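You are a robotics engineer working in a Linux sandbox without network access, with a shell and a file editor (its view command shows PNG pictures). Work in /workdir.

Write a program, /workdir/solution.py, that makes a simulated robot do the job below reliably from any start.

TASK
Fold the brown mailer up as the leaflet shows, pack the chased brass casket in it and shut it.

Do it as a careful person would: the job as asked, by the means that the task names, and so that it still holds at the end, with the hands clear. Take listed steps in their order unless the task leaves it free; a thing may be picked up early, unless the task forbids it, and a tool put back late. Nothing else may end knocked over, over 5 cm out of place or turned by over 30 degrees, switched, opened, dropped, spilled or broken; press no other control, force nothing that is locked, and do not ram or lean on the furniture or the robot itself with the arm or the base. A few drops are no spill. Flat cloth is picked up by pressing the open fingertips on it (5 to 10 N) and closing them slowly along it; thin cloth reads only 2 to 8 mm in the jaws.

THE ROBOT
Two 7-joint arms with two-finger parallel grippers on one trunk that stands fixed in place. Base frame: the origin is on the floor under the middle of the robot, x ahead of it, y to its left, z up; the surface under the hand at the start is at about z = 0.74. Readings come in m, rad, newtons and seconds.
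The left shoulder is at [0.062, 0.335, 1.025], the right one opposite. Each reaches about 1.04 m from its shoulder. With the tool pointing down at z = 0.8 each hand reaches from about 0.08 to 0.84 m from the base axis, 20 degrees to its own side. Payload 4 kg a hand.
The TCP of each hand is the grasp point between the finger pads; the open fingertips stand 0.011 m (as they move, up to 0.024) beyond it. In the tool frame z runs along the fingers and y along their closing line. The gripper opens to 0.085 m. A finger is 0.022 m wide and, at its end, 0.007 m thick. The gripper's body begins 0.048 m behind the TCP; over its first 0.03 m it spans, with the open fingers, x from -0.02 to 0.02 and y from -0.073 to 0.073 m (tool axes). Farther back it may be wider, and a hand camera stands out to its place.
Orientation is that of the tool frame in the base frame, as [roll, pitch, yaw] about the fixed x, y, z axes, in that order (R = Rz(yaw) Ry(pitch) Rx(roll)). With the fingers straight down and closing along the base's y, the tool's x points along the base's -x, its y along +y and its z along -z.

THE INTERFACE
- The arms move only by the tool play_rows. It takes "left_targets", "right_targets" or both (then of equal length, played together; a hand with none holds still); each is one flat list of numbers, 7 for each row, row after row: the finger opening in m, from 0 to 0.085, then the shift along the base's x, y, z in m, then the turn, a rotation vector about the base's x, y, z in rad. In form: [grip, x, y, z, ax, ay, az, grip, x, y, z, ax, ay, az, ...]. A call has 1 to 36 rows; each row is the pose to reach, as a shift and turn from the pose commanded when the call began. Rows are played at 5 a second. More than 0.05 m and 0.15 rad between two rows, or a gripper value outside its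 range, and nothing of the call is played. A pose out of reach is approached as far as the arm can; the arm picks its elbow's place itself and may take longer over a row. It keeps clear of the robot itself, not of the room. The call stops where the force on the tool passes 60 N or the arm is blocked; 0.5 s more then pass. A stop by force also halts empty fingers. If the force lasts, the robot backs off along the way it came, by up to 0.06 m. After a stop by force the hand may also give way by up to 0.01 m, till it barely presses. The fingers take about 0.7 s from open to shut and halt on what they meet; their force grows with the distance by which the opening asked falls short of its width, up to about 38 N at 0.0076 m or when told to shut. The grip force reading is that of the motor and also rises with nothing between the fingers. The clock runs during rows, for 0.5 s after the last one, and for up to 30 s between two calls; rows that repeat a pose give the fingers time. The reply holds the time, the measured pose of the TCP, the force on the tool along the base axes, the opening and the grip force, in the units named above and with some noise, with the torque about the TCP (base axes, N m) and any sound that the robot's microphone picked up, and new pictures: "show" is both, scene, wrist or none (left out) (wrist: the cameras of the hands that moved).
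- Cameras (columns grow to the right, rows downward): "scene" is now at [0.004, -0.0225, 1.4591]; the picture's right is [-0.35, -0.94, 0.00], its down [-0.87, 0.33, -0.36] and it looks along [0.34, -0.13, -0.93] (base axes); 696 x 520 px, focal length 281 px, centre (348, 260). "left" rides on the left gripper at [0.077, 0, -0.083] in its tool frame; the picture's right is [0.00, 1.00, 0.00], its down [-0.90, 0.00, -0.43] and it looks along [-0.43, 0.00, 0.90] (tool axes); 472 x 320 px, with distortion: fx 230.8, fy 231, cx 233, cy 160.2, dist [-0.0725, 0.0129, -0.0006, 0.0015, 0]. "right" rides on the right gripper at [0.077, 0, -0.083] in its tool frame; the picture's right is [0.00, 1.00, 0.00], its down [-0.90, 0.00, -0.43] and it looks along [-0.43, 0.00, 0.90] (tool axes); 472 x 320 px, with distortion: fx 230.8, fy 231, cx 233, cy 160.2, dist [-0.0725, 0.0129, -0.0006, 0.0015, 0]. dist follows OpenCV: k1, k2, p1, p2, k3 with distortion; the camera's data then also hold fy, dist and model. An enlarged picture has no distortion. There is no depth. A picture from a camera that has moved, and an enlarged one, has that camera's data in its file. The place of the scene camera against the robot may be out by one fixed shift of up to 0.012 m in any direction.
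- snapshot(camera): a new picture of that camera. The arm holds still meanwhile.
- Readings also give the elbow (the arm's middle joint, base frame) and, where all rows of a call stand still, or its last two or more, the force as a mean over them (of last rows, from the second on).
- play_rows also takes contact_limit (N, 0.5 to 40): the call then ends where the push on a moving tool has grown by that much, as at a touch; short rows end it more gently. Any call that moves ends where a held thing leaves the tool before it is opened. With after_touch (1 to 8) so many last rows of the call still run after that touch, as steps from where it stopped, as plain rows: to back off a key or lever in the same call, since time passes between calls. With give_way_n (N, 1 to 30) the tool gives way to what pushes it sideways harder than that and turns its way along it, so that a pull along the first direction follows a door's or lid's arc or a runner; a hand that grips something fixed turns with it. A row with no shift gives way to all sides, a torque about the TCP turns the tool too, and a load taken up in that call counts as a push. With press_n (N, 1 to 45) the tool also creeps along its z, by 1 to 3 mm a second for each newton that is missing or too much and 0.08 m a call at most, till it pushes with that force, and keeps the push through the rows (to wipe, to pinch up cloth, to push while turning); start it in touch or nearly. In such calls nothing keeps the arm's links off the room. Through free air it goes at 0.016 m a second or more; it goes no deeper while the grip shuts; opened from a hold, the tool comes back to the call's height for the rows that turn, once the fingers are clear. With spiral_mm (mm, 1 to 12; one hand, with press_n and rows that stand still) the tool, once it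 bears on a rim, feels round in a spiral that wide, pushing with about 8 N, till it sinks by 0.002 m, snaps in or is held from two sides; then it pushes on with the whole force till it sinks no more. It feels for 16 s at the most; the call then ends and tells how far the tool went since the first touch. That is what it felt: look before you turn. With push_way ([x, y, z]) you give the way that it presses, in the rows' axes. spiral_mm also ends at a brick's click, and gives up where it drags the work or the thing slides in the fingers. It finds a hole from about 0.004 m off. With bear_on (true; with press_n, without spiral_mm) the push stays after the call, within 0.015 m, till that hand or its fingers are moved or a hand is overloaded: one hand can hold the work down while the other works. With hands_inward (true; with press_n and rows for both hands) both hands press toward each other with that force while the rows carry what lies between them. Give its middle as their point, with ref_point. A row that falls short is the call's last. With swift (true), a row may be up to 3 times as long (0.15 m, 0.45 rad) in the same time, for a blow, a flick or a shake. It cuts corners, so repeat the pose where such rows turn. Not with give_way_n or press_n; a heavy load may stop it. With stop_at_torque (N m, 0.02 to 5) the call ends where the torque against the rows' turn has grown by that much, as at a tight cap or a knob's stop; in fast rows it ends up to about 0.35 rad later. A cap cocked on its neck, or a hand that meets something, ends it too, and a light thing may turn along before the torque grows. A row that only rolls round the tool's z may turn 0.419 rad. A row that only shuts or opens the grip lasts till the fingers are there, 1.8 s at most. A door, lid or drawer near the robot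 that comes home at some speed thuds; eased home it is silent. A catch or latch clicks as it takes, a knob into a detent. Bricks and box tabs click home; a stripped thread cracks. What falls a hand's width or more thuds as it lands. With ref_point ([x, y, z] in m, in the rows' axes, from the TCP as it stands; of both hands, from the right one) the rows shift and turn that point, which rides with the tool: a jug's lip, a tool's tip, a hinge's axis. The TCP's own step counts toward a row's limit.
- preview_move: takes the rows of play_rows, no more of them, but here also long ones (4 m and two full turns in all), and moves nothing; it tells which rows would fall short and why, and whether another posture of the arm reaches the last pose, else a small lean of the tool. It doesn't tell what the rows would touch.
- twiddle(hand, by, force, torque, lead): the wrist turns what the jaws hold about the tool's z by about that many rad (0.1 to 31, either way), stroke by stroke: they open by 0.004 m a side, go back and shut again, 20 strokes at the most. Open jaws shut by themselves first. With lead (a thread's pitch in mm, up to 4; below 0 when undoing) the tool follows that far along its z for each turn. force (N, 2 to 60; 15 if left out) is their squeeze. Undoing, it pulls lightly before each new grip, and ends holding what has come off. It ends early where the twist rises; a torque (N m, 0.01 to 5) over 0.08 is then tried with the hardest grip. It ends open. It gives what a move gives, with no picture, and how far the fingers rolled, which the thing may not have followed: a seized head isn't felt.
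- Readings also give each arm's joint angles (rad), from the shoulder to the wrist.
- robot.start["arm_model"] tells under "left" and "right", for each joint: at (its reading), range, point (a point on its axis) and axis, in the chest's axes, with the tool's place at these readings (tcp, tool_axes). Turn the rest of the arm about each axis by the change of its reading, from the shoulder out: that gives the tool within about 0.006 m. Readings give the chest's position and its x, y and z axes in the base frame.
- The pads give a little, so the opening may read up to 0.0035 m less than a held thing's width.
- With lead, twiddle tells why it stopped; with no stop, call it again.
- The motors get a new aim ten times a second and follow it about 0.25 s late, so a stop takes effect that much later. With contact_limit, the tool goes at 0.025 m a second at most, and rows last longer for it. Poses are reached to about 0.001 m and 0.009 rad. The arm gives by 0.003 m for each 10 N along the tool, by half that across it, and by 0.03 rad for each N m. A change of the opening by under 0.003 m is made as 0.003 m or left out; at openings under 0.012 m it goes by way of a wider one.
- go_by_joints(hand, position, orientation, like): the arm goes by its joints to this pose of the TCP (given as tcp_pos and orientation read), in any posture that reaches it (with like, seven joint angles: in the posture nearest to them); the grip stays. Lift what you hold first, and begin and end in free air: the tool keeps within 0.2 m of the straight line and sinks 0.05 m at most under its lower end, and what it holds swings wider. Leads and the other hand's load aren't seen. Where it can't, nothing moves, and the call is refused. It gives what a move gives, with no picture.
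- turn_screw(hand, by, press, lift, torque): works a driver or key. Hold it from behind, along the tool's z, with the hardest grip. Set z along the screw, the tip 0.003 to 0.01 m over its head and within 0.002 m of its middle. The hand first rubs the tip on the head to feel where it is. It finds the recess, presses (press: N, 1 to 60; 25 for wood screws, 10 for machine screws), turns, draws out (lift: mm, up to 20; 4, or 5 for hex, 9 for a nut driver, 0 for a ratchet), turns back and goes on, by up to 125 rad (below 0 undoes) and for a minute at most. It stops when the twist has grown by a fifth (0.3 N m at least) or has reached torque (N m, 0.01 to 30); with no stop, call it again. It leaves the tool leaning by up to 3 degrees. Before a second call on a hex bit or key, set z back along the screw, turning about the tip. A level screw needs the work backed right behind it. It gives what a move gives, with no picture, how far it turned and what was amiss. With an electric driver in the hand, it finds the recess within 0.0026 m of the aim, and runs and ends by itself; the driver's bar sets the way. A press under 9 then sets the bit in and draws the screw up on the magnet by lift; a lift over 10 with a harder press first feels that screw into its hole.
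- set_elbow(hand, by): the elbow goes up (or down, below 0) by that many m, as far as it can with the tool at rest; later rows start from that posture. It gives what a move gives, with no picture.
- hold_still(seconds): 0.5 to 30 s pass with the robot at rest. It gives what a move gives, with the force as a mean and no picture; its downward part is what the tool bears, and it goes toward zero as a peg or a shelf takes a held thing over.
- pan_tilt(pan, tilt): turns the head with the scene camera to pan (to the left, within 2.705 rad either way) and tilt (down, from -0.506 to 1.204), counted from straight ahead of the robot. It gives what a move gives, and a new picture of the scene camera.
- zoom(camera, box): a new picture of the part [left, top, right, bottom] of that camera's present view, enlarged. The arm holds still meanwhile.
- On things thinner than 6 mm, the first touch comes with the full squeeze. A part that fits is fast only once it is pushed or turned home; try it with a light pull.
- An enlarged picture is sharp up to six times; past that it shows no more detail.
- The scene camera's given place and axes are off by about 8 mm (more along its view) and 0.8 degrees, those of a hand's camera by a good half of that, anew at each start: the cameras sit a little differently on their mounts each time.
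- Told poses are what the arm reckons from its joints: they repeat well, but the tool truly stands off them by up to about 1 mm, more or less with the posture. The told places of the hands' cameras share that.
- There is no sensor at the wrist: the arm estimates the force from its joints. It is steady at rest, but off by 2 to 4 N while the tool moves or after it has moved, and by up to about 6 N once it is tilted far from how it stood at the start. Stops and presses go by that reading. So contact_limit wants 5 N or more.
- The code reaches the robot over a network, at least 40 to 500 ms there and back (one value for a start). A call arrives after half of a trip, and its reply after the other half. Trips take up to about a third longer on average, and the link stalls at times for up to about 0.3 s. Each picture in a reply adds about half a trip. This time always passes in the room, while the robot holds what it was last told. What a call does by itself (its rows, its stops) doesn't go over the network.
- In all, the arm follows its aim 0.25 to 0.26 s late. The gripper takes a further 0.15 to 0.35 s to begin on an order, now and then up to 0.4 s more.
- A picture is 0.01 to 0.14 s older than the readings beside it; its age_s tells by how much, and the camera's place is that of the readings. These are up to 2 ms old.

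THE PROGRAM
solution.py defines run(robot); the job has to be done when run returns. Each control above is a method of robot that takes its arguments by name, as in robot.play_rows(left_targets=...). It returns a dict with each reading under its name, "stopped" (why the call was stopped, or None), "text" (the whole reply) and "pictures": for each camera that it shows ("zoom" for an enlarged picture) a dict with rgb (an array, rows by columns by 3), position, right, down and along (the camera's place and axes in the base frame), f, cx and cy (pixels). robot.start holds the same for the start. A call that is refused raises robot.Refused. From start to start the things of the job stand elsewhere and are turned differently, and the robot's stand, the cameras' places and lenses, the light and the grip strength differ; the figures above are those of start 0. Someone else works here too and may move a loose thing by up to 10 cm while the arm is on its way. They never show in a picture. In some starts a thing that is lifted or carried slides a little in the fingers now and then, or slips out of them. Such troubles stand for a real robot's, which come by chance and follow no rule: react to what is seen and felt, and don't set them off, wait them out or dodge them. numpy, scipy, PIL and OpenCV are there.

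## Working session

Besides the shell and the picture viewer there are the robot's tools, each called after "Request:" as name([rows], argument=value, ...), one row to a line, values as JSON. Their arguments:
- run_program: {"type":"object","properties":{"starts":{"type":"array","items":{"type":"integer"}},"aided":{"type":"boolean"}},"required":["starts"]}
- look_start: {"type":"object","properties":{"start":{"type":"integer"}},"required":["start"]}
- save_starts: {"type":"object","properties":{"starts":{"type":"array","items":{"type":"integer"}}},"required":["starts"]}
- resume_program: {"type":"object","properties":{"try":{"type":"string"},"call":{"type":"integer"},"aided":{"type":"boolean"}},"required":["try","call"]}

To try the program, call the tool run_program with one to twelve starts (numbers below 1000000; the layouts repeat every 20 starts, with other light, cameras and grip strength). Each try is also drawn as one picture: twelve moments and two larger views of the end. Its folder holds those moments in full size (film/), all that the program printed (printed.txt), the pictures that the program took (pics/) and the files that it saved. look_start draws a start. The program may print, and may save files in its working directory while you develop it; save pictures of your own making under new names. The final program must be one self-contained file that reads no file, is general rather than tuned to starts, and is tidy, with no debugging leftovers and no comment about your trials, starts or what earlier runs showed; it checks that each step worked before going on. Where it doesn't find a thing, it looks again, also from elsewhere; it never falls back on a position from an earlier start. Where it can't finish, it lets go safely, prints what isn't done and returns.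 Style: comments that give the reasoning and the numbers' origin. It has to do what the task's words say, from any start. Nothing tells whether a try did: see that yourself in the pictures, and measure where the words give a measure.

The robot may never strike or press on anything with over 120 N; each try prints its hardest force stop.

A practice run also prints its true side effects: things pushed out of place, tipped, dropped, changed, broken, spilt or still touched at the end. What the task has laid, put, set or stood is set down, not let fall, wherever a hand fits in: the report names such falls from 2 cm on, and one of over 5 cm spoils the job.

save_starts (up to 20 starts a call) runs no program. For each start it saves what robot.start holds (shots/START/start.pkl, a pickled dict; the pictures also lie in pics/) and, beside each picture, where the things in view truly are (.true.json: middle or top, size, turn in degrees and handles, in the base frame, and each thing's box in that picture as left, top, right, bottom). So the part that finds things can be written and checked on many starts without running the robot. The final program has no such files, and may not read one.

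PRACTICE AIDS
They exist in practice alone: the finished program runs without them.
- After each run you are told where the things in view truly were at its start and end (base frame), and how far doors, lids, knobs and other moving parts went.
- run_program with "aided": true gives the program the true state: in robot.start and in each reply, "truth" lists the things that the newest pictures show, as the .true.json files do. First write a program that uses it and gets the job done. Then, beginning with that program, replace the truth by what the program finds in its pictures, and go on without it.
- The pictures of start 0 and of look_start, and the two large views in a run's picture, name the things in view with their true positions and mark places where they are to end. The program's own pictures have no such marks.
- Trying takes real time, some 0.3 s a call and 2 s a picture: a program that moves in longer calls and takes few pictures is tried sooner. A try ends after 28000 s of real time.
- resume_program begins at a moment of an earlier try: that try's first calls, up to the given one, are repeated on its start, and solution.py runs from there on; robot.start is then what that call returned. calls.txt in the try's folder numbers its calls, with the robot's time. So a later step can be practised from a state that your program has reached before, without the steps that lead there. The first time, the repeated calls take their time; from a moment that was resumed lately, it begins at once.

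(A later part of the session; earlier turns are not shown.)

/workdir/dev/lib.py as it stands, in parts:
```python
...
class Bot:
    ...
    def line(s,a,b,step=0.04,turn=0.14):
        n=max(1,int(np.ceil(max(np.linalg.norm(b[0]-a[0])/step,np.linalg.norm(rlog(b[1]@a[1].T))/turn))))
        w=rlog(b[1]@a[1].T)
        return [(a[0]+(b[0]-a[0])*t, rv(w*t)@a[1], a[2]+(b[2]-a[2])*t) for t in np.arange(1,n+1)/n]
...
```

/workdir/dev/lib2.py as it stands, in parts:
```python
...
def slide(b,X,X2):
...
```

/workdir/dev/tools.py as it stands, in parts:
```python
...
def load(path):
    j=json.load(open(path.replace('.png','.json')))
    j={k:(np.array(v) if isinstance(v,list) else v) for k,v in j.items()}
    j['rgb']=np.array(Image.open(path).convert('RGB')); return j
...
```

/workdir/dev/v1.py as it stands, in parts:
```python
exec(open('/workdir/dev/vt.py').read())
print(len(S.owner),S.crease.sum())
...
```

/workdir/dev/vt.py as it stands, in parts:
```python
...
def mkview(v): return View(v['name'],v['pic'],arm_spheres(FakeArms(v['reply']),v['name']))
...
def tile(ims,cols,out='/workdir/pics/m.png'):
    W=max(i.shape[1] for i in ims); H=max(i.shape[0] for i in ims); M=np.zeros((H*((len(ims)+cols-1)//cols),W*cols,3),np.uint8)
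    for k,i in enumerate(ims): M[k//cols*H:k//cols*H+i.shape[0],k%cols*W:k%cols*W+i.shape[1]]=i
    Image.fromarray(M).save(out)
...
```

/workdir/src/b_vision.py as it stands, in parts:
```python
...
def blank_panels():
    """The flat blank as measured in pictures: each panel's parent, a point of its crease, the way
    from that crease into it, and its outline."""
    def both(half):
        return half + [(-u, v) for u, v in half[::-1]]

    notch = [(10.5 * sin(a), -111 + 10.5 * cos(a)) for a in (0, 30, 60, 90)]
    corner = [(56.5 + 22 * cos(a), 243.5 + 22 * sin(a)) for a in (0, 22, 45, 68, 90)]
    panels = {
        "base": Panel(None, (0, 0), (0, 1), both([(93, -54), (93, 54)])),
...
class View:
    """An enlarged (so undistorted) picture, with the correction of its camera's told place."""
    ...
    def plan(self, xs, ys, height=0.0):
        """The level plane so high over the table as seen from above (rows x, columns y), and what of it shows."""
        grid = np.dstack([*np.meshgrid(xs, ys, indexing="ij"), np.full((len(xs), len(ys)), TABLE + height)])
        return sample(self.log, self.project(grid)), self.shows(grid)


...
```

```bash
cd /workdir && ls runs/042_start0 runs/039_start0 | head -40; for n in 035 036 037 039 040 041; do echo == $n; ls runs/${n}_start0/*.py 2>/dev/null; done; cat runs/039_start0/log.txt | cut -c1-200 | head -70
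```

```text
runs/039_start0:
calls.txt
film
film.png
log.txt
pics
printed.txt
solution.py

runs/042_start0:
calls.txt
film
film.png
log.txt
pics
printed.txt
solution.py
== 035
runs/035_start0/solution.py
== 036
runs/036_start0/solution.py
== 037
runs/037_start0/solution.py
== 039
runs/039_start0/solution.py
== 040
runs/040_start0/solution.py
== 041
runs/041_start0/solution.py
2 begin BW=89 FW=88 LBE=86 LFE=85 LIW=17 LLW=-1 LOW=52 LWT=57 L=-16 RFE=89 RIW=87 ROW=90 RWT=93 [0.447, -0.134, 0.741] -85.0 0
3 behind l err [-0.2 -0.5  0.2] o 0.0536 F [ 2.1 -0.1 -0.7] | BW=89 FW=88 LBE=86 LFE=85 LIW=17 LLW=-1 LOW=51 LWT=57 L=-16 RFE=89 RIW=87 ROW=90 RWT=93 | box [0. 0.] 0.0 0 
4 die [ 65. 165.] g=0.0592 l err [ 0.3 -0.6  0.4] o 0.0601 F [-0.6 -0.3  1.1] | BW=89 FW=88 LBE=87 LFE=86 LIW=22 LLW=-1 LOW=62 LWT=77 L=-16 RFE=89 RIW=87 ROW=90 RWT=93 | box [0. 0.] 0.0 0 
5 die [ 80. 185.] g=0.0566 l err [0.2 0.  0.6] o 0.0572 F [-0.3  0.   1.1] | BW=89 FW=88 LBE=88 LFE=88 LIW=22 LLW=-1 LOW=80 LWT=79 L=-16 RFE=89 RIW=87 ROW=90 RWT=93 | box [0. 0.] 0.0 0 
6 die [ 88. 200.] g=0.0569 l err [-0.4 -0.1 -0. ] o 0.0572 F [ 0.  -1.7  1. ] | BW=89 FW=88 LBE=89 LFE=89 LIW=23 LLW=-1 LOW=86 LWT=86 L=-16 RFE=89 RIW=87 ROW=90 RWT=93 | box [0. 0.] 0.0 0 
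7 die [ 89. 220.] g=0.0487 l err [0.5 0.  0.9] o 0.0504 F [ 1.5 -1.1  1.6] | BW=89 FW=88 LBE=89 LFE=89 LIW=27 LLW=-1 LOW=88 LWT=98 L=-16 RFE=89 RIW=87 ROW=90 RWT=93 | box [0. 0.] 0.0 0 
8 die [ 89. 240.] g=0.0341 l err [-0.4  0.7  2. ] o 0.0331 F [-0.8 -1.1  4.3] | BW=89 FW=88 LBE=89 LFE=89 LIW=50 LLW=-1 LOW=89 LWT=98 L=-16 RFE=89 RIW=87 ROW=90 RWT=93 | box [0. 0.] 0.0 0 
9 die [ 89. 252.] g=0.0244 l err [0.3 0.8 0.7] o 0.0252 F [1.6 2.2 1.9] | BW=89 FW=88 LBE=89 LFE=89 LIW=62 LLW=-1 LOW=89 LWT=98 L=-16 RFE=89 RIW=87 ROW=90 RWT=93 | box [0. 0.] 0.0 0 
CALL 9
10 pinch l err [-7.8 -0.1  1.6] o 0.0092 F [-12.2  -3.1   7.6] | BW=89 FW=88 LBE=90 LFE=90 LIW=111 LLW=-1 LOW=90 LWT=69 L=-16 RFE=89 RIW=87 ROW=90 RWT=93 | box [0. 0.] 0.0 0 
11 pinch l err [-0.2 -0.1  1.6] o 0.0092 F [ 0.5 -1.5  3.2] | BW=89 FW=88 LBE=90 LFE=90 LIW=111 LLW=-1 LOW=90 LWT=69 L=-16 RFE=89 RIW=87 ROW=90 RWT=93 | box [0. 0.] 0.0 0 
12 let go l err [-0.3 -0.2  0.2] o 0.03 F [ 0.4 -1.1  0.7] | BW=89 FW=88 LBE=90 LFE=90 LIW=101 LLW=-1 LOW=90 LWT=78 L=-16 RFE=89 RIW=87 ROW=90 RWT=93 | box [0. 0.] 0.0 0 
14 touch [-88.8   0.6  60.5] l err [0. 0. 0.] o 0.0 F [0.6 0.3 1.5] | BW=89 FW=89 LBE=90 LFE=90 LIW=99 LLW=-1 LOW=90 LWT=81 L=-16 RFE=90 RIW=87 ROW=90 RWT=93 | box [0. 0.] -0.0 0 heard: click, click |
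15 press [-87.4   0.4  58.5] l err [ 1.4 -0.2 10.5] o 0.0 F [-7.8 -6.1 34.6] | BW=89 FW=89 LBE=90 LFE=90 LIW=86 LLW=-1 LOW=90 LWT=94 L=-16 RFE=90 RIW=87 ROW=90 RWT=93 | box [0. 0.] -0.0 0 
16 off l err [0. 0. 0.] o 0.0 F [1.2 0.2 2.3] | BW=89 FW=89 LBE=90 LFE=90 LIW=86 LLW=-1 LOW=90 LWT=93 L=-16 RFE=90 RIW=87 ROW=90 RWT=93 | box [0. 0.] -0.0 0 
```

View /workdir/start0/pics/000_scene.png

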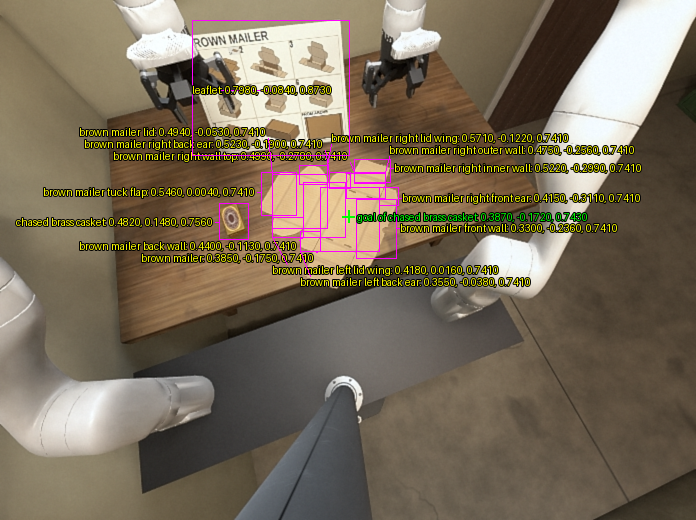

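```bash
cd /workdir && for n in 034 035 036 037 038 039 040 041; do echo "== $n"; awk '/^def run\(robot\)/{p=1} p' runs/${n}_start0/solution.py; done
```

```text
== 034
def run(robot):
    b=Bot(robot); look(b,'begin',centre=[0.44,-0.13,0.74]); X=boxof(b)
    preroll(b,X,1); X=boxof(b); log('CALL',b.n)
    roll(b,X,1); look(b,'rolled'); log('CALL',b.n)
== 035
def run(robot):
    b=Bot(robot); look(b,'begin',centre=[0.4,-0.13,0.74]); X=boxof(b)
    back_wall(b,X); X=boxof(b)
    shove(b,X,90); look(b,'shoved'); X=boxof(b); log('CALL',b.n)
    front_wall(b,X); look(b,'front'); X=boxof(b); log('CALL',b.n)
    b.go(right=[X.P(10,0,110,ry(20)@V)])
    ears(b,X,-1); look(b,'left ears'); X=boxof(b)
    ears(b,X,1); look(b,'right ears'); X=boxof(b); log('CALL',b.n)
    upright(b,X,1,-1); X=boxof(b)
    side_lift(b,X,1); look(b,'lifted'); X=boxof(b); log('CALL',b.n)
    unhold(b,'left'); b.go(left=[X.P(-30,0,100,V,0.025)])
    done=upright(b,X,-1,1,91,True); X=boxof(b); log('CALL',b.n)
    preroll(b,X,1); X=boxof(b); log('CALL',b.n)
    roll(b,X,1); look(b,'rolled'); done(); look(b,'free'); log('CALL',b.n)
== 036
def run(robot):
    b=Bot(robot); look(b,'begin',centre=[0.44,-0.13,0.74]); X=boxof(b)
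    log(list(b.last.keys())); log(b.last['text'][-400:])
    b.go(left=[X.P(-170,-20,150,V)])
    b.go(right=[X.P(60,20,130,V)]); zoomat(b,'right',X.W(86,0,10),0.07)
    seat(b,X,1,-22,20); seat(b,X,1,-22,35); seat(b,X,1,0,35)
    b.go(right=[X.P(60,20,130,V)]); zoomat(b,'right',X.W(86,0,10),0.07); look(b,'end')
== 037
def run(robot):
    b=Bot(robot); look(b,'begin',centre=[0.44,-0.13,0.74]); X=boxof(b)
    Rh=ry(11)@V; b.go(right=[X.P(26,0,100,Rh)]); hold(b,X,'right',26,0,Rh,N=38)
    side_lift(b,X,-1); log(jn(b)); X=boxof(b); log('CALL',b.n)
    preroll(b,X,-1); X=boxof(b); log('CALL',b.n)
    roll(b,X,-1); X=boxof(b); log(jn(b))
    seat(b,X,-1,0,35); unhold(b,'right'); b.go(right=[X.P(26,0,100,Rh),X.P(200,-20,150,V)],left=[X.P(-90,0,100,V),X.P(-200,-20,150,V)]); look(b,'end'); log('CALL',b.n)
== 038
def run(robot):
    b=Bot(robot); look(b,'begin',centre=[0.44,-0.13,0.74]); X=boxof(b); Rh=ry(11)@V
    preroll(b,X,-1); X=boxof(b); log('CALL',b.n)
    roll(b,X,-1); X=boxof(b); log(jn(b))
    seat(b,X,-1,0,35); unhold(b,'right'); b.go(right=[X.P(26,0,100,Rh),X.P(200,-20,150,V)],left=[X.P(-90,0,100,V),X.P(-150,-100,150,V)]); look(b,'end'); log('CALL',b.n)
    X=boxof(b); casket(b,X); b.go(left=[X.P(-200,-20,150,V)]); look(b,'packed'); log(b.truth['chased brass casket'])
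== 039
def run(robot):
    b=Bot(robot); look(b,'begin',centre=[0.44,-0.13,0.74]); X=boxof(b); s=-1; h='left'
    root,phi=50,128
    b.go(**{h:[die(X,s,root,phi,25,46,back=10,extra=15)]}); st(b,X,'behind',h)
    for ks in keys([(root,phi,25,46,10,15),(65,165,28,48,0,5),(80,185,28,48,0,0),(88,200,25,48,0,0),(89,220,18,50,0,0),(89,240,10,50,0,0),(89,252,4,50,0,0)]):
        b.go(**{h:[die(X,s,*k) for k in ks]},step=0.01); st(b,X,f'die {ks[-1][:2]} g={b.cmd[h][2]:.4f}',h)
    log('CALL',b.n)
    for k in range(4):
        o=b.last[h+'_opening']
        p=X.P(s*(94.4-o*500),0,10,V,0); b.go(**{h:[p]*5}); st(b,X,'pinch',h)
        o=b.last[h+'_opening']
        p=X.P(s*(94.4-o*500),0,10,V,0); b.go(**{h:[p]*3}); st(b,X,'pinch',h)
        if b.last[h+'_opening']<0.012: break
        b.go(**{h:[X.P(s*(94.4-o*500),0,3,V,0)]},step=0.002); st(b,X,'down',h)
        b.go(**{h:[X.P(s*(94.4-o*500),0,13,V,0)]},step=0.002); st(b,X,'up',h)
        o=b.last[h+'_opening']+0.008
        b.go(**{h:[X.P(s*(94.4-o*500),0,10,V,o)]*3}); st(b,X,'open',h)
    b.go(**{h:[X.P(s*89.5,0,12,V,0.03)]*4+[X.P(s*89.5,0,100,V,0.03)]}); st(b,X,'let go',h)
    seat(b,X,-1,0,35)
== 040
def run(robot):
    b=Bot(robot); look(b,'begin',centre=[0.44,-0.13,0.74]); X=boxof(b); Rh=ry(11)@V
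    b.go(left=[X.P(-89,0,120,V)])
    wing(b,X,-1); look(b,'wing'); log('CALL',b.n)
    unhold(b,'right'); b.go(right=[X.P(26,0,100,Rh),X.P(200,-20,150,V)]); X=boxof(b)
    Rh=ry(-11)@V; b.go(left=[X.P(-130,-30,120,Rh),X.P(-26,-10,100,Rh)]); hold(b,X,'left',-26,-10,Rh,N=38); log('CALL',b.n)
    X=boxof(b); wing(b,X,1); look(b,'wing'); log('CALL',b.n)
    X=boxof(b); tuck(b,X); look(b,'tuck'); log('CALL',b.n)
== 041
def run(robot):
    b=Bot(robot); look(b,'begin',centre=[0.44,-0.13,0.74]); X=boxof(b); Rh=ry(-11)@V
    unhold(b,'left'); b.go(left=[X.P(-26,-10,100,Rh),X.P(-200,-20,150,V)]); X=boxof(b)
    casket(b,X); b.go(left=[X.P(-200,-20,150,V)]); look(b,'packed'); log(b.truth['chased brass casket']); log('CALL',b.n)
    close(b,boxof(b))
```

```bash
cd /workdir && cat runs/035_start0/log.txt | grep -v OFF | cut -c1-210 | head -120
```

```text
2 begin FW=16 L=6 TF=1 [0.346, -0.131, 0.742] -89.0 0
hold l p[ 0.3162 -0.1308  0.7683] F[-6.2 10.6 36.3] o0.0
7 touch [  0.2 257.5   5. ] r err [0. 0. 0.] o 0.0504 F [-0.3  0.3  1.4] | FW=16 L=7 TF=1 | box [ 1. -0.] -0.0 0 stopped in row 6 (right hand): the force on the tool changed by as much as was asked; the command
9 push2 r err [-0.4  0.8 -1.2] o 0.0504 F [0.7 0.8 1.9] | BW=88 FW=16 L=21 TF=2 | box [1. 0.] 0.0 0 
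12 over r err [0.  6.  3.6] o 0.0 F [ 2.2  8.  10. ] | BW=133 FW=16 L=-23 | box [1. 0.] 0.0 0 
15 reach r err [-0.6 10.   3.1] o 0.0 F [ 1.2 15.1  6.7] | BW=142 FW=16 LBE=-15 L=-36 RBE=-15 | box [1. 0.] 0.0 0 
16 held r err [-0.4  9.7  2.8] o 0.0 F [ 0.9 15.2  6.1] | BW=142 FW=16 LBE=-17 L=-37 RBE=-17 | box [ 1. -0.] 0.3 0 
17 free r err [ 0.1 -0.4 -1.8] o 0.0 F [-1.1 -1.9  1.5] | BW=96 FW=16 LBE=-6 L=-16 RBE=-6 | box [ 1. -0.] 0.3 0 
19 done r err [ 0.1  0.5 -1.1] o 0.0 F [-0.9 -0.2 -0.8] | BW=81 FW=16 LBE=-6 L=-16 RBE=-6 | box [ 1. -0.] 0.1 0 
22 shoved l err [ 0.1 -0.7 -0.3] o 0.0501 F [ 0.6  1.1 -0.7] | BW=73 FW=16 LBE=-6 L=-16 RBE=-6 | box [ 0. 89.] -0.1 0 
23 shoved BW=73 FW=16 LBE=-6 L=-16 RBE=-6 [0.435, -0.131, 0.741] -90.0 0
CALL 23
hold r p[ 0.453  -0.1338  0.7638] F[-8.1 -4.9 34.2] o0.0
JL[ 1.04  0.57 -0.15  1.74  0.34  0.79  0.17] eL[0.18 0.14 1.38] JR[-0.48  1.02 -0.89  2.02  0.63  0.34  2.47] eR[ 0.37 -0.5   1.25]
29 round l err [0.4 0.5 0.1] o 0.0 F [-1.5  0.3  0. ] | BW=73 FW=16 LBE=-6 L=-16 RBE=-6 | box [-0. -0.] -0.0 0 
30 over l err [ 1.3 -1.7  3.4] o 0.0 F [-0.9 -6.1  7.8] | BW=73 FW=139 LBE=-6 LFE=-7 L=-16 RBE=-6 RFE=-7 | box [0. 4.] -0.7 0 
33 reach l err [ 4.4 -0.1  5.5] o 0.0 F [ 3.  -2.5  9.4] | BW=73 FW=144 LBE=-6 LFE=-21 L=-16 RBE=-6 RFE=-21 | box [-0.  4.] -0.6 0 
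34 held l err [ 4.1 -0.2  5.4] o 0.0 F [ 2.8 -2.4  9.2] | BW=73 FW=144 LBE=-6 LFE=-21 L=-16 RBE=-6 RFE=-21 | box [-0.  4.] -0.8 0 
35 free l err [-0.6  0.8 -0.3] o 0.0 F [-0.6  0.5  0.5] | BW=73 FW=85 LBE=-6 LFE=-9 L=-16 RBE=-6 RFE=-9 | box [-0.  4.] -0.7 0 
JL[ 1.34  0.7   0.17  1.86  0.64  0.52 -0.19] eL[0.13 0.07 1.34] JR[-0.48  1.02 -0.89  2.01  0.64  0.34  2.47] eR[ 0.37 -0.5   1.25]
38 front BW=73 FW=85 LBE=-6 LFE=-9 L=-16 RBE=-6 RFE=-9 [0.437, -0.131, 0.741] -90.0 0
CALL 38
hold r p[ 0.4362 -0.1612  0.7659] F[-9.  -4.5 39.5] o0.0
45 at ear l err [-0.7  0.7 -0.4] o 0.0 F [-0.2  0.5 -0.5] | BW=66 FW=85 LBE=-5 LFE=-9 LLW=-2 L=-16 RBE=-6 RFE=-9 | box [-0.  1.] -0.1 0 
JL[ 0.16  0.87 -0.57  1.7   0.56  0.46  2.2 ] eL[0.38 0.29 1.3 ] JR[-0.23  0.83 -0.74  2.03  0.75  0.48  2.15] eR[ 0.36 -0.41  1.31]
46 90 l err [-0.9  0.6  0.4] o 0.0 F [-2.5  1.1  0.4] | BW=83 FW=85 LBE=93 LFE=-9 LLW=-2 L=-16 RBE=-6 RFE=-9 | box [-0.  1.] -0.1 0 
47 ear l err [-1.   0.4 -0. ] o 0.0 F [-0.6 -0.3 -0.4] | BW=73 FW=85 LBE=142 LFE=-9 LLW=-2 L=-16 RBE=-6 RFE=-9 | box [-0.  1.] -0.1 0 
48 held l err [-1.3  0.4  0.1] o 0.0 F [-0.6 -0.1 -0.2] | BW=72 FW=85 LBE=141 LFE=-9 LLW=-2 L=-16 RBE=-6 RFE=-9 | box [-0.  1.] -0.1 0 
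49 free l err [-0.3  0.4  0.2] o 0.0 F [-0.2 -0.1 -1.2] | BW=71 FW=85 LBE=80 LFE=-9 LLW=-2 L=-16 RBE=-6 RFE=-9 | box [-0.  1.] -0.1 0 
50 at ear l err [-0.4  0.2 -0.8] o 0.0 F [ 1.1 -1.  -0.8] | BW=71 FW=85 LBE=80 LFE=-9 L=-16 RBE=-6 RFE=-9 | box [0. 0.] 0.0 0 
JL[ 0.51  0.61 -0.31  2.17  0.57  0.1   1.87] eL[0.27 0.22 1.37] JR[-0.22  0.82 -0.74  2.03  0.75  0.48  2.15] eR[ 0.36 -0.4   1.31]
51 90 l err [-1.3  0.  -0.8] o 0.0 F [-1.2  0.1 -0.4] | BW=71 FW=84 LBE=80 LFE=91 LLW=-2 L=-16 RBE=-6 RFE=-9 | box [0. 0.] 0.0 0 
52 ear l err [-0.7  0.5  0.1] o 0.0 F [-1.   0.1 -1.6] | BW=71 FW=76 LBE=80 LFE=145 LLW=-2 L=-16 RBE=-6 RFE=-9 | box [0. 0.] 0.0 0 
53 held l err [-1.1  0.5  0.2] o 0.0 F [-0.7  0.2 -1.3] | BW=71 FW=76 LBE=80 LFE=144 LLW=-2 L=-16 RBE=-6 RFE=-9 | box [0. 0.] 0.0 0 
54 free l err [-0.1  0.   0.3] o 0.0 F [ 0.5  0.6 -1.3] | BW=71 FW=75 LBE=80 LFE=82 LLW=-2 L=-16 RBE=-6 RFE=-9 | box [0. 0.] 0.0 0 
58 left ears FW=75 LBE=80 LFE=82 LLW=-2 RBE=-6 RFE=-9 [0.438, -0.131, 0.741] -90.0 0
hold l p[ 0.4395 -0.0997  0.766 ] F[-8.2 10.9 37.2] o0.0
64 at ear r err [ 0.3 -0.4  0.3] o 0.0 F [ 0.9  0.1 -0.1] | BW=67 FW=75 LBE=80 LFE=82 LLW=-2 L=-16 RBE=-3 RLW=-2 | box [-0.  0.] 0.2 0 
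JL[ 0.44  0.94 -0.57  1.54  0.52  0.65  1.99] eL[0.37 0.19 1.27] JR[-0.62  0.92 -0.88  1.91  0.78  0.54  2.51] eR[ 0.32 -0.53  1.29]
65 90 r err [ 1.3 -0.8  0.3] o 0.0 F [ 2.3  0.1 -0.8] | BW=86 FW=75 LBE=80 LFE=82 L=-16 RBE=93 RFE=-9 RLW=-2 | box [-0.  0.] 0.2 0 
66 ear r err [ 0.7 -0.   0.7] o 0.0 F [ 0.7 -1.6  0.7] | BW=73 FW=75 LBE=80 LFE=82 L=-16 RBE=141 RFE=-9 RLW=-2 | box [0. 0.] 0.2 0 
67 held r err [ 0.6 -0.5  0.2] o 0.0 F [ 0.7 -0.7  0.1] | BW=72 FW=75 LBE=80 LFE=82 L=-16 RBE=140 RFE=-9 RLW=-2 | box [0. 1.] 0.1 0 
68 free r err [ 0.  -0.8  0. ] o 0.0 F [-0.9 -0.7 -0.9] | BW=71 FW=75 LBE=80 LFE=82 L=-16 RBE=80 RFE=-9 RLW=-2 | box [0. 1.] 0.1 0 
69 at ear r err [ 0.3 -0.8  0.3] o 0.0 F [ 0.7  0.1 -0.7] | BW=71 FW=75 LBE=80 LFE=82 LLW=-2 L=-16 RBE=80 RFE=-9 | box [0. 0.] -0.0 0 
JL[ 0.44  0.95 -0.57  1.54  0.52  0.65  1.99] eL[0.37 0.19 1.27] JR[-0.53  0.6  -0.58  2.48  0.91  0.04  2.3 ] eR[ 0.26 -0.46  1.37]
70 90 r err [ 0.5  0.  -0.2] o 0.0 F [ 2.5 -0.8 -1.5] | BW=71 FW=85 LBE=80 LFE=82 LLW=-2 L=-16 RBE=80 RFE=97 | box [0. 0.] -0.0 0 
71 ear r err [ 0.8 -0.  -0. ] o 0.0 F [ 1.2 -0.7 -0.8] | BW=71 FW=76 LBE=80 LFE=82 LLW=-2 L=-16 RBE=80 RFE=146 | box [0. 0.] -0.0 0 
72 held r err [ 0.6 -0.3 -0.5] o 0.0 F [1.3 0.1 0. ] | BW=71 FW=75 LBE=80 LFE=82 LLW=-2 L=-16 RBE=80 RFE=146 | box [0. 0.] -0.0 0 
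73 free r err [ 0.3 -0.7 -0.5] o 0.0 F [-0.4 -0.7  0.4] | BW=71 FW=74 LBE=80 LFE=82 LLW=-2 L=-16 RBE=80 RFE=83 | box [0. 0.] 0.0 0 
75 right ears BW=71 FW=74 LBE=80 LFE=82 LLW=-2 L=-16 RBE=80 RFE=83 RLW=-2 [0.439, -0.132, 0.741] -90.0 0
CALL 75
77 pinch r err [-1.6  0.5  0. ] o 0.0029 F [-1.9 -1.3  0.7] | BW=71 FW=73 LBE=80 LFE=82 LLW=-2 L=-16 RBE=80 RFE=90 | box [1. 1.] 0.5 0 
78 up r err [0.8 0.1 0.7] o 0.0029 F [0.3 0.2 3.2] | BW=71 FW=91 LBE=80 LFE=82 L=-16 RBE=80 RFE=90 RLW=-2 | box [1. 1.] 0.5 0 
79 let go r err [ 0.4  0.3 -0.1] o 0.02 F [ 1.4 -0.6  0. ] | BW=71 FW=86 LBE=80 LFE=82 L=-16 RBE=80 RFE=83 RLW=-2 | box [1. 1.] 0.5 0 
83 in w0=0.4 r err [1.9 0.2 1.2] o 0.0512 F [ 4.3 -0.   3.4] | BW=71 FW=86 LBE=80 LFE=82 LLW=-2 L=-16 RBE=80 RFE=83 | box [ 0. -0.] 0.0 0 
84 arc r err [ 2.4 -0.  -0.4] o 0.0512 F [ 5.2 -0.1 -1.3] | BW=71 FW=86 LBE=80 LFE=82 L=-16 RBE=80 RFE=83 RIW=7 RLW=-2 ROW=6 RWT=8 | box [ 0. -0.] -0.0 0 
85 arc r err [-0.  -0.7 -0.7] o 0.0504 F [-0.4 -0.8 -0.5] | BW=71 FW=86 LBE=80 LFE=82 L=-16 RBE=80 RFE=83 RIW=-2 RLW=-2 RWT=5 | box [ 0. -0.] 0.0 0 
86 held r err [ 0.2 -0.7 -0.8] o 0.0504 F [-0.5 -0.8 -0.6] | BW=71 FW=86 LBE=80 LFE=82 L=-16 RBE=80 RFE=83 RIW=-2 RLW=-2 RWT=5 | box [ 0. -0.] 0.0 0 
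87 free r err [-0.3 -0.7 -0.4] o 0.0504 F [ 0.8 -0.2  1.5] | BW=71 FW=86 LBE=80 LFE=82 LLW=-2 L=-16 RBE=80 RFE=83 RIW=-2 RWT=5 | box [ 0. -0.] 0.0 0 
88 under r err [ 5.1 -0.4 -0.8] o 0.0516 F [ 8.3 -1.8  0.5] | BW=71 FW=86 LBE=80 LFE=82 LLW=-2 L=-16 RBE=80 RFE=83 RIW=-1 RWT=5 | box [ 0. -0.] 0.0 0 
89 raised r err [ 0.9 -0.1 -0.1] o 0.0508 F [ 3.3 -0.7  0.4] | BW=71 FW=86 LBE=80 LFE=82 L=-16 RBE=80 RFE=83 RIW=44 RLW=-2 ROW=10 RWT=21 | box [0. 0.] -0.1 0 
90 pinched r err [ 0.2 -0.4 -0.1] o 0.0029 F [-0.3  1.1  0.5] | BW=71 FW=86 LBE=80 LFE=82 L=-16 RBE=80 RFE=83 RIW=42 RLW=-2 ROW=12 RWT=21 | box [0. 0.] -0.1 0 
91 root r err [ 0.7 -0.4 -0.6] o 0.0029 F [ 2.1  1.3 -1.2] | BW=71 FW=86 LBE=80 LFE=82 L=-16 RBE=80 RFE=83 RIW=27 RLW=-2 ROW=52 RWT=13 | box [0. 0.] -0.1 0 
92 root r err [ 2.3 -0.1 -1.4] o 0.0032 F [ 6.   1.  -2.7] | BW=71 FW=84 LBE=80 LFE=82 L=-16 RBE=93 RFE=102 RIW=11 RLW=-2 ROW=91 RWT=6 | box [0. 0.] -0.1 0 
93 held r err [ 2.2 -0.1 -1.4] o 0.0032 F [ 5.7  1.  -3.1] | BW=71 FW=84 LBE=80 LFE=82 L=-16 RBE=94 RFE=103 RIW=11 RLW=-2 ROW=92 RWT=6 | box [0. 0.] -0.1 0 
95 let go r err [ 0.2 -0.5  0. ] o 0.03 F [ 0.1  0.4 -0.6] | BW=71 FW=84 LBE=80 LFE=82 L=-16 RBE=80 RFE=83 RIW=22 RLW=-2 ROW=50 RWT=9 | box [1. 0.] -0.3 0 
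96 lifted BW=71 FW=84 LBE=80 LFE=82 L=-16 RBE=80 RFE=83 RIW=22 RLW=-2 ROW=50 RWT=9 [0.44, -0.134, 0.741] -90.0 0
CALL 96
100 pinch l err [-0.2  0.1  0.2] o 0.0032 F [-1.7 -0.2  0.4] | BW=71 LBE=89 LFE=82 LLW=-1 L=-16 RBE=80 RFE=83 RIW=22 RLW=-2 RWT=9 | box [-4.  1.] 1.4 0 
101 up l err [-0.3 -0.2  0.9] o 0.0032 F [ 0.2 -0.1  1.2] | BW=91 FW=84 LBE=88 LFE=82 LLW=-1 L=-16 RFE=83 RIW=22 RLW=-2 RWT=9 | box [0. 2.] 2.2 0 
CALL 101
102 behind r err [ 0.  -0.4  0.2] o 0.0 F [-1.1  0.   0.6] | BW=91 LBE=88 LFE=82 LLW=-1 L=-16 RFE=83 RIW=22 RLW=-2 ROW=48 RWT=9 | box [-0.  1.] 0.5 0 
103 pre [ 88. 115.  38.] r err [-0.  -0.6  0.6] o 0.0 F [ 0.3 -0.  -0.1] | BW=91 LBE=88 LFE=82 LLW=-1 L=-16 RBE=89 RFE=88 RIW=25 RLW=-2 ROW=83 RWT=11 | box [0. 1.] 0.3 0 
104 pre [ 91. 160.  40.] r err [-0.1 -0.8  0.6] o 0.0 F [1.7 0.3 1.9] | BW=91 LBE=88 LFE=82 LLW=-1 L=-16 RBE=90 RFE=90 RIW=46 RLW=-2 ROW=90 RWT=24 | box [-1.  0.] 0.0 0 
105 pre [ 91. 200.  44.] r err [-0.3 -0.4  0.7] o 0.0 F [-1.9  0.1  2.5] | BW=91 FW=83 LBE=88 LFE=82 LLW=-1 L=-16 RBE=90 RFE=90 RIW=51 ROW=90 RWT=54 | box [-0.  0.] 0.1 0 
106 pre [ 90. 228.  48.] r err [-0.2 -0.2  0.6] o 0.0 F [-2.3 -0.3  3.2] | BW=91 FW=83 LBE=88 LFE=82 LLW=-1 RBE=90 RFE=90 RIW=53 RLW=-2 ROW=90 RWT=83 | box [0. 0.] 0.1 0 
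107 held r err [ 0.  -0.2  0.6] o 0.0 F [-1.7 -0.3  3. ] | BW=91 FW=83 LBE=88 LFE=82 LLW=-1 RBE=90 RFE=89 RIW=51 RLW=-2 ROW=90 RWT=85 | box [0. 0.] 0.1 0 
108 free r err [-0.6 -0.6  0.6] o 0.0 F [-1.2 -1.5  0.9] | BW=91 LBE=88 LFE=82 LLW=-1 L=-16 RBE=87 RFE=83 RIW=28 RLW=-2 ROW=51 RWT=47 | box [-0.  1.] 0.4 0 
CALL 108
109 behind r err [-0.2 -1.   0.6] o 0.0528 F [-1.5 -2.3 -0.1] | BW=91 LBE=88 LFE=82 LLW=-1 L=-16 RBE=87 RFE=83 RIW=28 RLW=-2 ROW=51 RWT=47 | box [ 0. -0.] 0.0 0 
110 die [ 65. 165.] g=0.0592 r err [-0.1 -0.6  0.5] o 0.0592 F [ 0.2 -0.6  1.4] | BW=91 LBE=88 LFE=82 LLW=-1 L=-16 RBE=88 RFE=84 RIW=36 RLW=-2 ROW=62 RWT=65 | box [0. 0.] 0.3 0 
111 die [ 80. 185.] g=0.0566 r err [ 0.5 -0.4  0.2] o 0.0564 F [ 0.5 -1.   1.6] | BW=91 FW=83 LBE=88 LFE=82 LLW=-1 RBE=89 RFE=87 RIW=36 RLW=-2 ROW=80 RWT=66 | box [0. 0.] 0.0 0 
112 die [ 88. 200.] g=0.0549 r err [ 0.2 -1.   0.8] o 0.0549 F [ 0.5 -0.8  0.5] | BW=91 FW=83 LBE=88 LFE=82 LLW=-1 RBE=89 RFE=89 RIW=39 RLW=-2 ROW=86 RWT=70 | box [-0. -0.] -0.0 0 
114 die [ 89. 220.] g=0.0439 r err [ 0.3 -0.7  0.6] o 0.0445 F [ 0.1 -1.3  0.2] | BW=91 FW=83 LBE=88 LFE=82 LLW=-1 RBE=89 RFE=89 RIW=47 RLW=-2 ROW=87 RWT=81 | box [-0. -0.] -0.0 0 
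115 die [ 89. 240.] g=0.0302 r err [-0.3 -0.8  1.2] o 0.03 F [ 0.1 -0.4  2.2] | BW=91 FW=83 LBE=88 LFE=82 LLW=-1 RBE=89 RFE=89 RIW=61 RLW=-2 ROW=88 RWT=87 | box [-1. -1.] -0.5 0 
117 die [ 89. 258.] g=0.0176 r err [-0.2 -0.2  1.7] o 0.0204 F [-1.1 -1.2  2.6] | BW=91 FW=83 LBE=88 LFE=82 LLW=-1 RBE=89 RFE=89 RIW=75 RLW=-2 ROW=89 RWT=89 | box [ 0. -0.] -0.0 0 
118 die [ 89. 268.] g=0.0112 r err [-2.2  0.   2.7] o 0.0172 F [-2.2 -2.   4.9] | BW=91 FW=84 LBE=88 LFE=82 LLW=-1 RBE=89 RFE=89 RIW=89 RLW=-2 ROW=89 RWT=79 | box [ 0. -0.] 0.1 0 
119 pinch r err [ 0.3 -0.1  3.4] o 0.0092 F [ 0.5 -1.4  7.9] | BW=91 FW=84 LBE=88 LFE=82 LLW=-1 RBE=90 RFE=90 RIW=110 RLW=-2 ROW=90 RWT=70 | box [-1.  0.] -0.0 0 
CALL 120
121 down r err [ 0.1 -0.1  9.3] o 0.0092 F [ 1.3 -4.2 20.7] | BW=91 FW=84 LBE=88 LFE=82 LLW=-1 RBE=90 RFE=90 RIW=110 RLW=-2 ROW=90 RWT=70 | box [-1.  0.] -0.0 0 
122 let go r err [ 0.  -1.   0.4] o 0.0304 F [ 0.2  0.1 -2.1] | BW=91 LBE=86 LFE=82 LLW=-1 RBE=90 RFE=90 RIW=106 RLW=-2 ROW=90 RWT=73 | box [2. 3.] 2.1 0 
124 rolled BW=91 LBE=86 LFE=82 LLW=-1 RBE=90 RFE=90 RIW=106 RLW=-2 ROW=90 RWT=73 [0.446, -0.136, 0.742] -85.0 0
126 free BW=91 LBE=80 LFE=82 LLW=-1 L=-16 RBE=90 RFE=90 RIW=106 RLW=-2 ROW=90 RWT=73 [0.446, -0.136, 0.741] -85.0 0
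CALL 126
```

```bash
cd /workdir && ls shots shots/3 shots/3/pics && python3 - <<'E'
import pickle,json
for n in range(20):
    d=pickle.load(open(f'shots/{n}/start.pkl','rb'))
    T=json.load(open(f'shots/{n}/pics/000_scene.true.json'))
    T=T if isinstance(T,list) else T.get('things',T)
    D={t['name']:t for t in T}
    m=D['brown mailer']; c=D.get('chased brass casket',{}); l=D.get('leaflet',{})
    print(n,m['centre'][:2],m['yaw'],'| cask',c.get('centre'),c.get('yaw'),'| leaf',l.get('centre'),l.get('size'),l.get('yaw'),'| L',d['left_tcp_pos'],'R',d['right_tcp_pos'],d['head pan, tilt'], [k for k in D if 'mailer' not in k and k not in('leaflet','chased brass casket')])
E
```

```text
shots:
0
1
10
11
12
13
14
15
16
17
18
19
2
3
4
5
6
7
8
9

shots/3:
pics
start.pkl

shots/3/pics:
000_left.json
000_left.png
000_left.true.json
000_right.json
000_right.png
000_right.true.json
000_scene.json
000_scene.png
000_scene.true.json
0 [0.385, -0.175] -42.0 | cask [0.482, 0.148, 0.756] -176.0 | leaf [0.798, -0.084, 0.873] [0.42, 0.193, 0.265] -101.0 | L [0.5385, 0.0717, 1.0566] R [0.5314, -0.3332, 0.9815] [-0.36, 1.201] []
1 [0.393, -0.074] -107.0 | cask [0.472, 0.204, 0.756] 112.0 | leaf None None None | L [0.4892, 0.2369, 1.0206] R [0.4919, -0.2305, 0.9868] [0.031, 1.201] []
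2 [0.402, -0.013] -120.0 | cask [0.421, 0.274, 0.756] 143.0 | leaf None None None | L [0.4732, 0.2676, 1.0118] R [0.4442, -0.1184, 1.0468] [0.082, 1.082] []
3 [0.391, -0.149] -79.0 | cask [0.418, 0.166, 0.756] -116.0 | leaf [0.794, -0.2, 0.873] [0.42, 0.193, 0.265] -78.0 | L [0.5229, 0.146, 1.0136] R [0.5186, -0.4103, 0.9855] [-0.068, 1.087] []
4 [0.408, -0.219] -106.0 | cask [0.444, 0.188, 0.756] -119.0 | leaf None None None | L [0.5393, 0.0678, 1.0632] R [0.4788, -0.4042, 1.0087] [0.049, 1.077] []
5 [0.431, -0.103] -76.0 | cask [0.408, 0.206, 0.756] -35.0 | leaf None None None | L [0.516, 0.1708, 0.9892] R [0.4782, -0.2588, 1.0609] [0.283, 1.127] []
6 [0.4, -0.114] -117.0 | cask [0.464, 0.247, 0.756] 113.0 | leaf None None None | L [0.51, 0.1864, 1.0212] R [0.4957, -0.2219, 0.9862] [0.122, 1.063] []
7 [0.389, -0.129] -99.0 | cask [0.429, 0.223, 0.756] 130.0 | leaf None None None | L [0.5262, 0.1334, 0.9771] R [0.4214, -0.1836, 1.0652] [0.051, 1.075] []
8 [0.346, -0.039] -82.0 | cask [0.355, 0.221, 0.756] -42.0 | leaf None None None | L [0.4933, 0.2274, 0.9839] R [0.5116, -0.1832, 0.992] [0.103, 1.201] []
9 [0.422, -0.143] -120.0 | cask [0.473, 0.155, 0.756] 142.0 | leaf None None None | L [0.5207, 0.1565, 1.0272] R [0.5207, -0.3261, 0.9865] [-0.038, 1.058] []
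10 [0.433, -0.209] -65.0 | cask [0.51, 0.154, 0.756] -97.0 | leaf None None None | L [0.4528, 0.0816, 1.0443] R [0.4674, -0.4179, 1.0736] [-0.122, 1.037] []
11 [0.425, -0.164] -101.0 | cask [0.441, 0.222, 0.756] 111.0 | leaf None None None | L [0.5216, 0.1513, 0.9743] R [0.5352, -0.3276, 1.0105] [0.208, 1.173] []
12 [0.465, -0.12] -109.0 | cask [0.531, 0.255, 0.756] -119.0 | leaf None None None | L [0.4981, 0.2176, 1.0048] R [0.4674, -0.2777, 1.0349] [0.086, 1.005] []
13 [0.444, -0.134] -101.0 | cask [0.419, 0.208, 0.756] 87.0 | leaf None None None | L [0.5049, 0.2005, 1.033] R [0.5279, -0.25, 0.9949] [0.171, 1.096] []
14 [0.382, -0.059] -61.0 | cask [0.394, 0.219, 0.756] -38.0 | leaf None None None | L [0.5142, 0.1761, 0.9831] R [0.4898, -0.2365, 1.0141] [-0.138, 1.201] []
15 [0.328, -0.224] -61.0 | cask [0.402, 0.182, 0.756] 173.0 | leaf [0.763, -0.233, 0.873] [0.42, 0.193, 0.265] -104.0 | L [0.5379, 0.0789, 1.0313] R [0.4343, -0.4521, 1.0507] [0.016, 0.965] []
16 [0.393, -0.098] -89.0 | cask [0.482, 0.241, 0.756] 25.0 | leaf None None None | L [0.5111, 0.1842, 1.0012] R [0.513, -0.1794, 1.0263] [0.115, 1.138] []
17 [0.373, -0.172] -70.0 | cask [0.392, 0.19, 0.756] -85.0 | leaf None None None | L [0.4528, 0.0804, 1.0497] R [0.5258, -0.3385, 0.9791] [-0.01, 1.114] []
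18 [0.434, -0.125] -94.0 | cask [0.466, 0.178, 0.756] 32.0 | leaf None None None | L [0.5185, 0.1626, 1.0078] R [0.4894, -0.2367, 0.9989] [-0.084, 1.038] []
19 [0.446, -0.093] -78.0 | cask [0.527, 0.199, 0.756] -119.0 | leaf None None None | L [0.5215, 0.1534, 0.9789] R [0.5002, -0.2122, 1.0164] [0.122, 0.927] []
```

```bash
cd /workdir && cat > dev/v2.py <<'E'
exec(open('/workdir/dev/vt.py').read())
ims=[]
for n in range(20):
    d=pickle.load(open(f'/workdir/shots/{n}/start.pkl','rb'))
    v=View('scene',d['pictures']['scene'],np.zeros((0,4)))
    xs=np.arange(950,100,-3.); ys=np.arange(650,-600,-3.)
    im,_=v.plan(xs,ys); im=np.uint8(np.clip(np.exp(im)-8,0,255)).copy()
    for x in range(200,901,100): cv2.line(im,(0,int((950-x)/3)),(8,int((950-x)/3)),(0,255,0))
    for y in range(-500,601,100): cv2.line(im,(int((650-y)/3),0),(int((650-y)/3),14 if y==0 else 6),(0,255,0))
    cv2.putText(im,str(n),(12,30),0,.8,(255,0,0),2); ims.append(im)
tile(ims,4)
E
python3 dev/v2.py
```

```text
(no output)
```

View /workdir/pics/m.png

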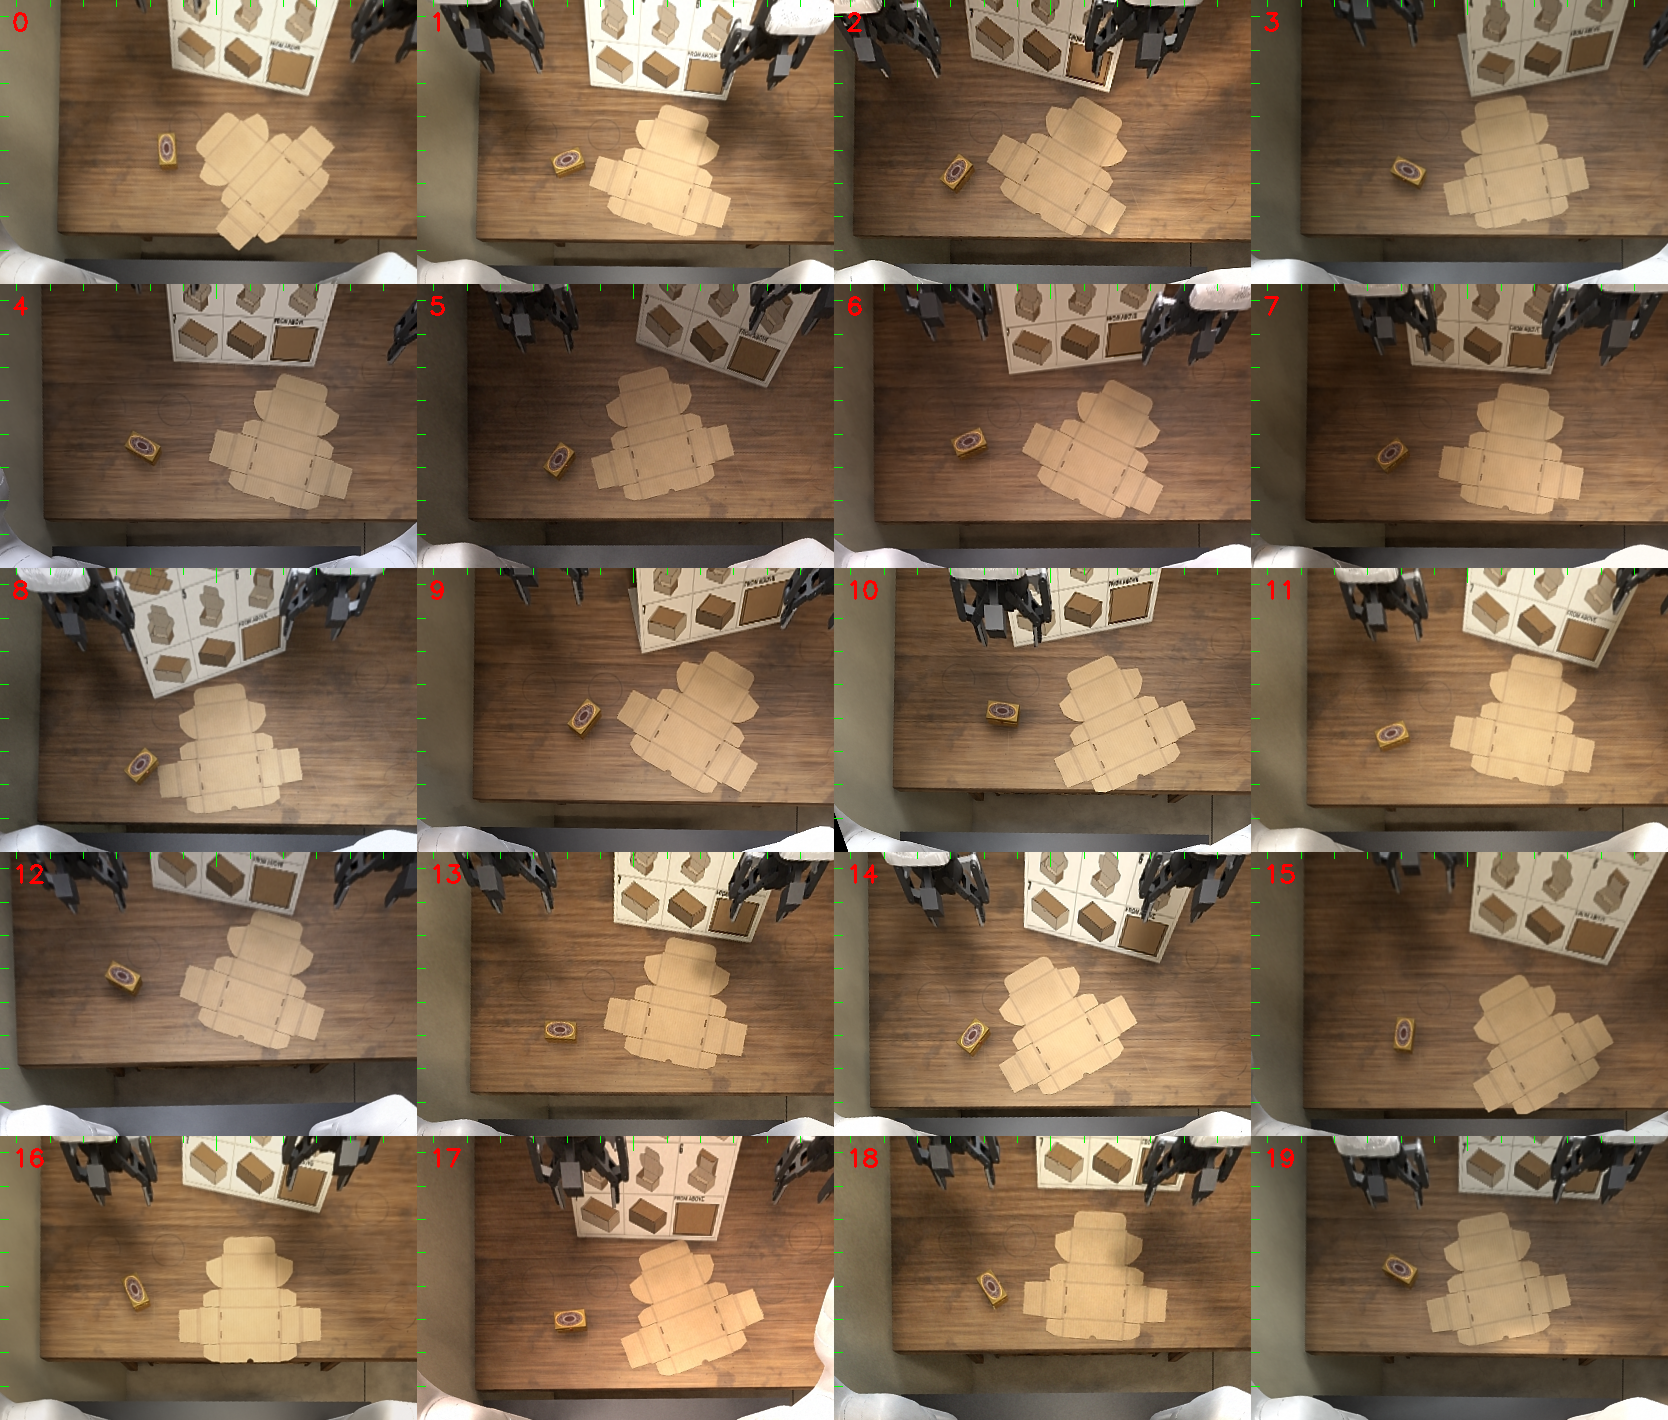

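```bash
cd /workdir
cat > dev/v3.py <<'E'
exec(open('/workdir/dev/vt.py').read())
ims=[]
for n in (0,2,5,8):
    d=pickle.load(open(f'/workdir/runs/043_start{n}/data.pkl','rb'))
    k=d['truth']['chased brass casket']; c=np.array(k['centre'])*1000; print(k)
    print([(v['name'],v['pic']['rgb'].shape,round(v['pic']['f'])) for v in [d['over']]+d['casket']+d['park']])
    for v in [d['over']]+d['casket']:
        V=mkview(v); xs=c[0]+np.arange(80,-80,-.6); ys=c[1]+np.arange(80,-80,-.6)
        im,_=V.plan(xs,ys,31); ims.append(np.uint8(np.clip(np.exp(im)-8,0,255)))
        y=im[...,1]-im[...,2]-0.5*(im[...,0]-im[...,1]); ims.append(np.dstack([np.uint8(np.clip(y*200+60,0,255))]*3))
tile(ims,6)
E
python3 dev/v3.py
```

```text
{'name': 'chased brass casket', 'centre': [0.482, 0.148, 0.756], 'size': [0.092, 0.052, 0.031], 'yaw': -176.0, 'tilt': 0, 'foot_top_z': [0.74, 0.771]}
[('scene', (520, 696, 3), 529), ('scene', (520, 696, 3), 2250), ('left', (319, 472, 3), 374), ('scene', (520, 696, 3), 988), ('left', (319, 472, 3), 244), ('right', (319, 472, 3), 261)]
{'name': 'chased brass casket', 'centre': [0.421, 0.274, 0.756], 'size': [0.092, 0.052, 0.031], 'yaw': 143.0, 'tilt': 0, 'foot_top_z': [0.74, 0.771]}
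[('scene', (520, 696, 3), 528), ('scene', (520, 696, 3), 2056), ('left', (319, 472, 3), 375), ('scene', (520, 696, 3), 1064), ('left', (319, 472, 3), 262), ('right', (319, 472, 3), 245)]
{'name': 'chased brass casket', 'centre': [0.408, 0.206, 0.756], 'size': [0.092, 0.052, 0.031], 'yaw': -35.0, 'tilt': 0, 'foot_top_z': [0.74, 0.771]}
[('scene', (520, 696, 3), 529), ('scene', (520, 696, 3), 2046), ('left', (319, 472, 3), 375), ('scene', (520, 696, 3), 1087), ('left', (319, 472, 3), 273), ('right', (319, 472, 3), 272)]
{'name': 'chased brass casket', 'centre': [0.355, 0.221, 0.756], 'size': [0.092, 0.052, 0.031], 'yaw': -42.0, 'tilt': 0, 'foot_top_z': [0.74, 0.771]}
[('scene', (520, 696, 3), 528), ('scene', (520, 696, 3), 1937), ('left', (319, 472, 3), 374), ('scene', (520, 696, 3), 1002), ('left', (319, 472, 3), 283), ('right', (319, 472, 3), 282)]
```

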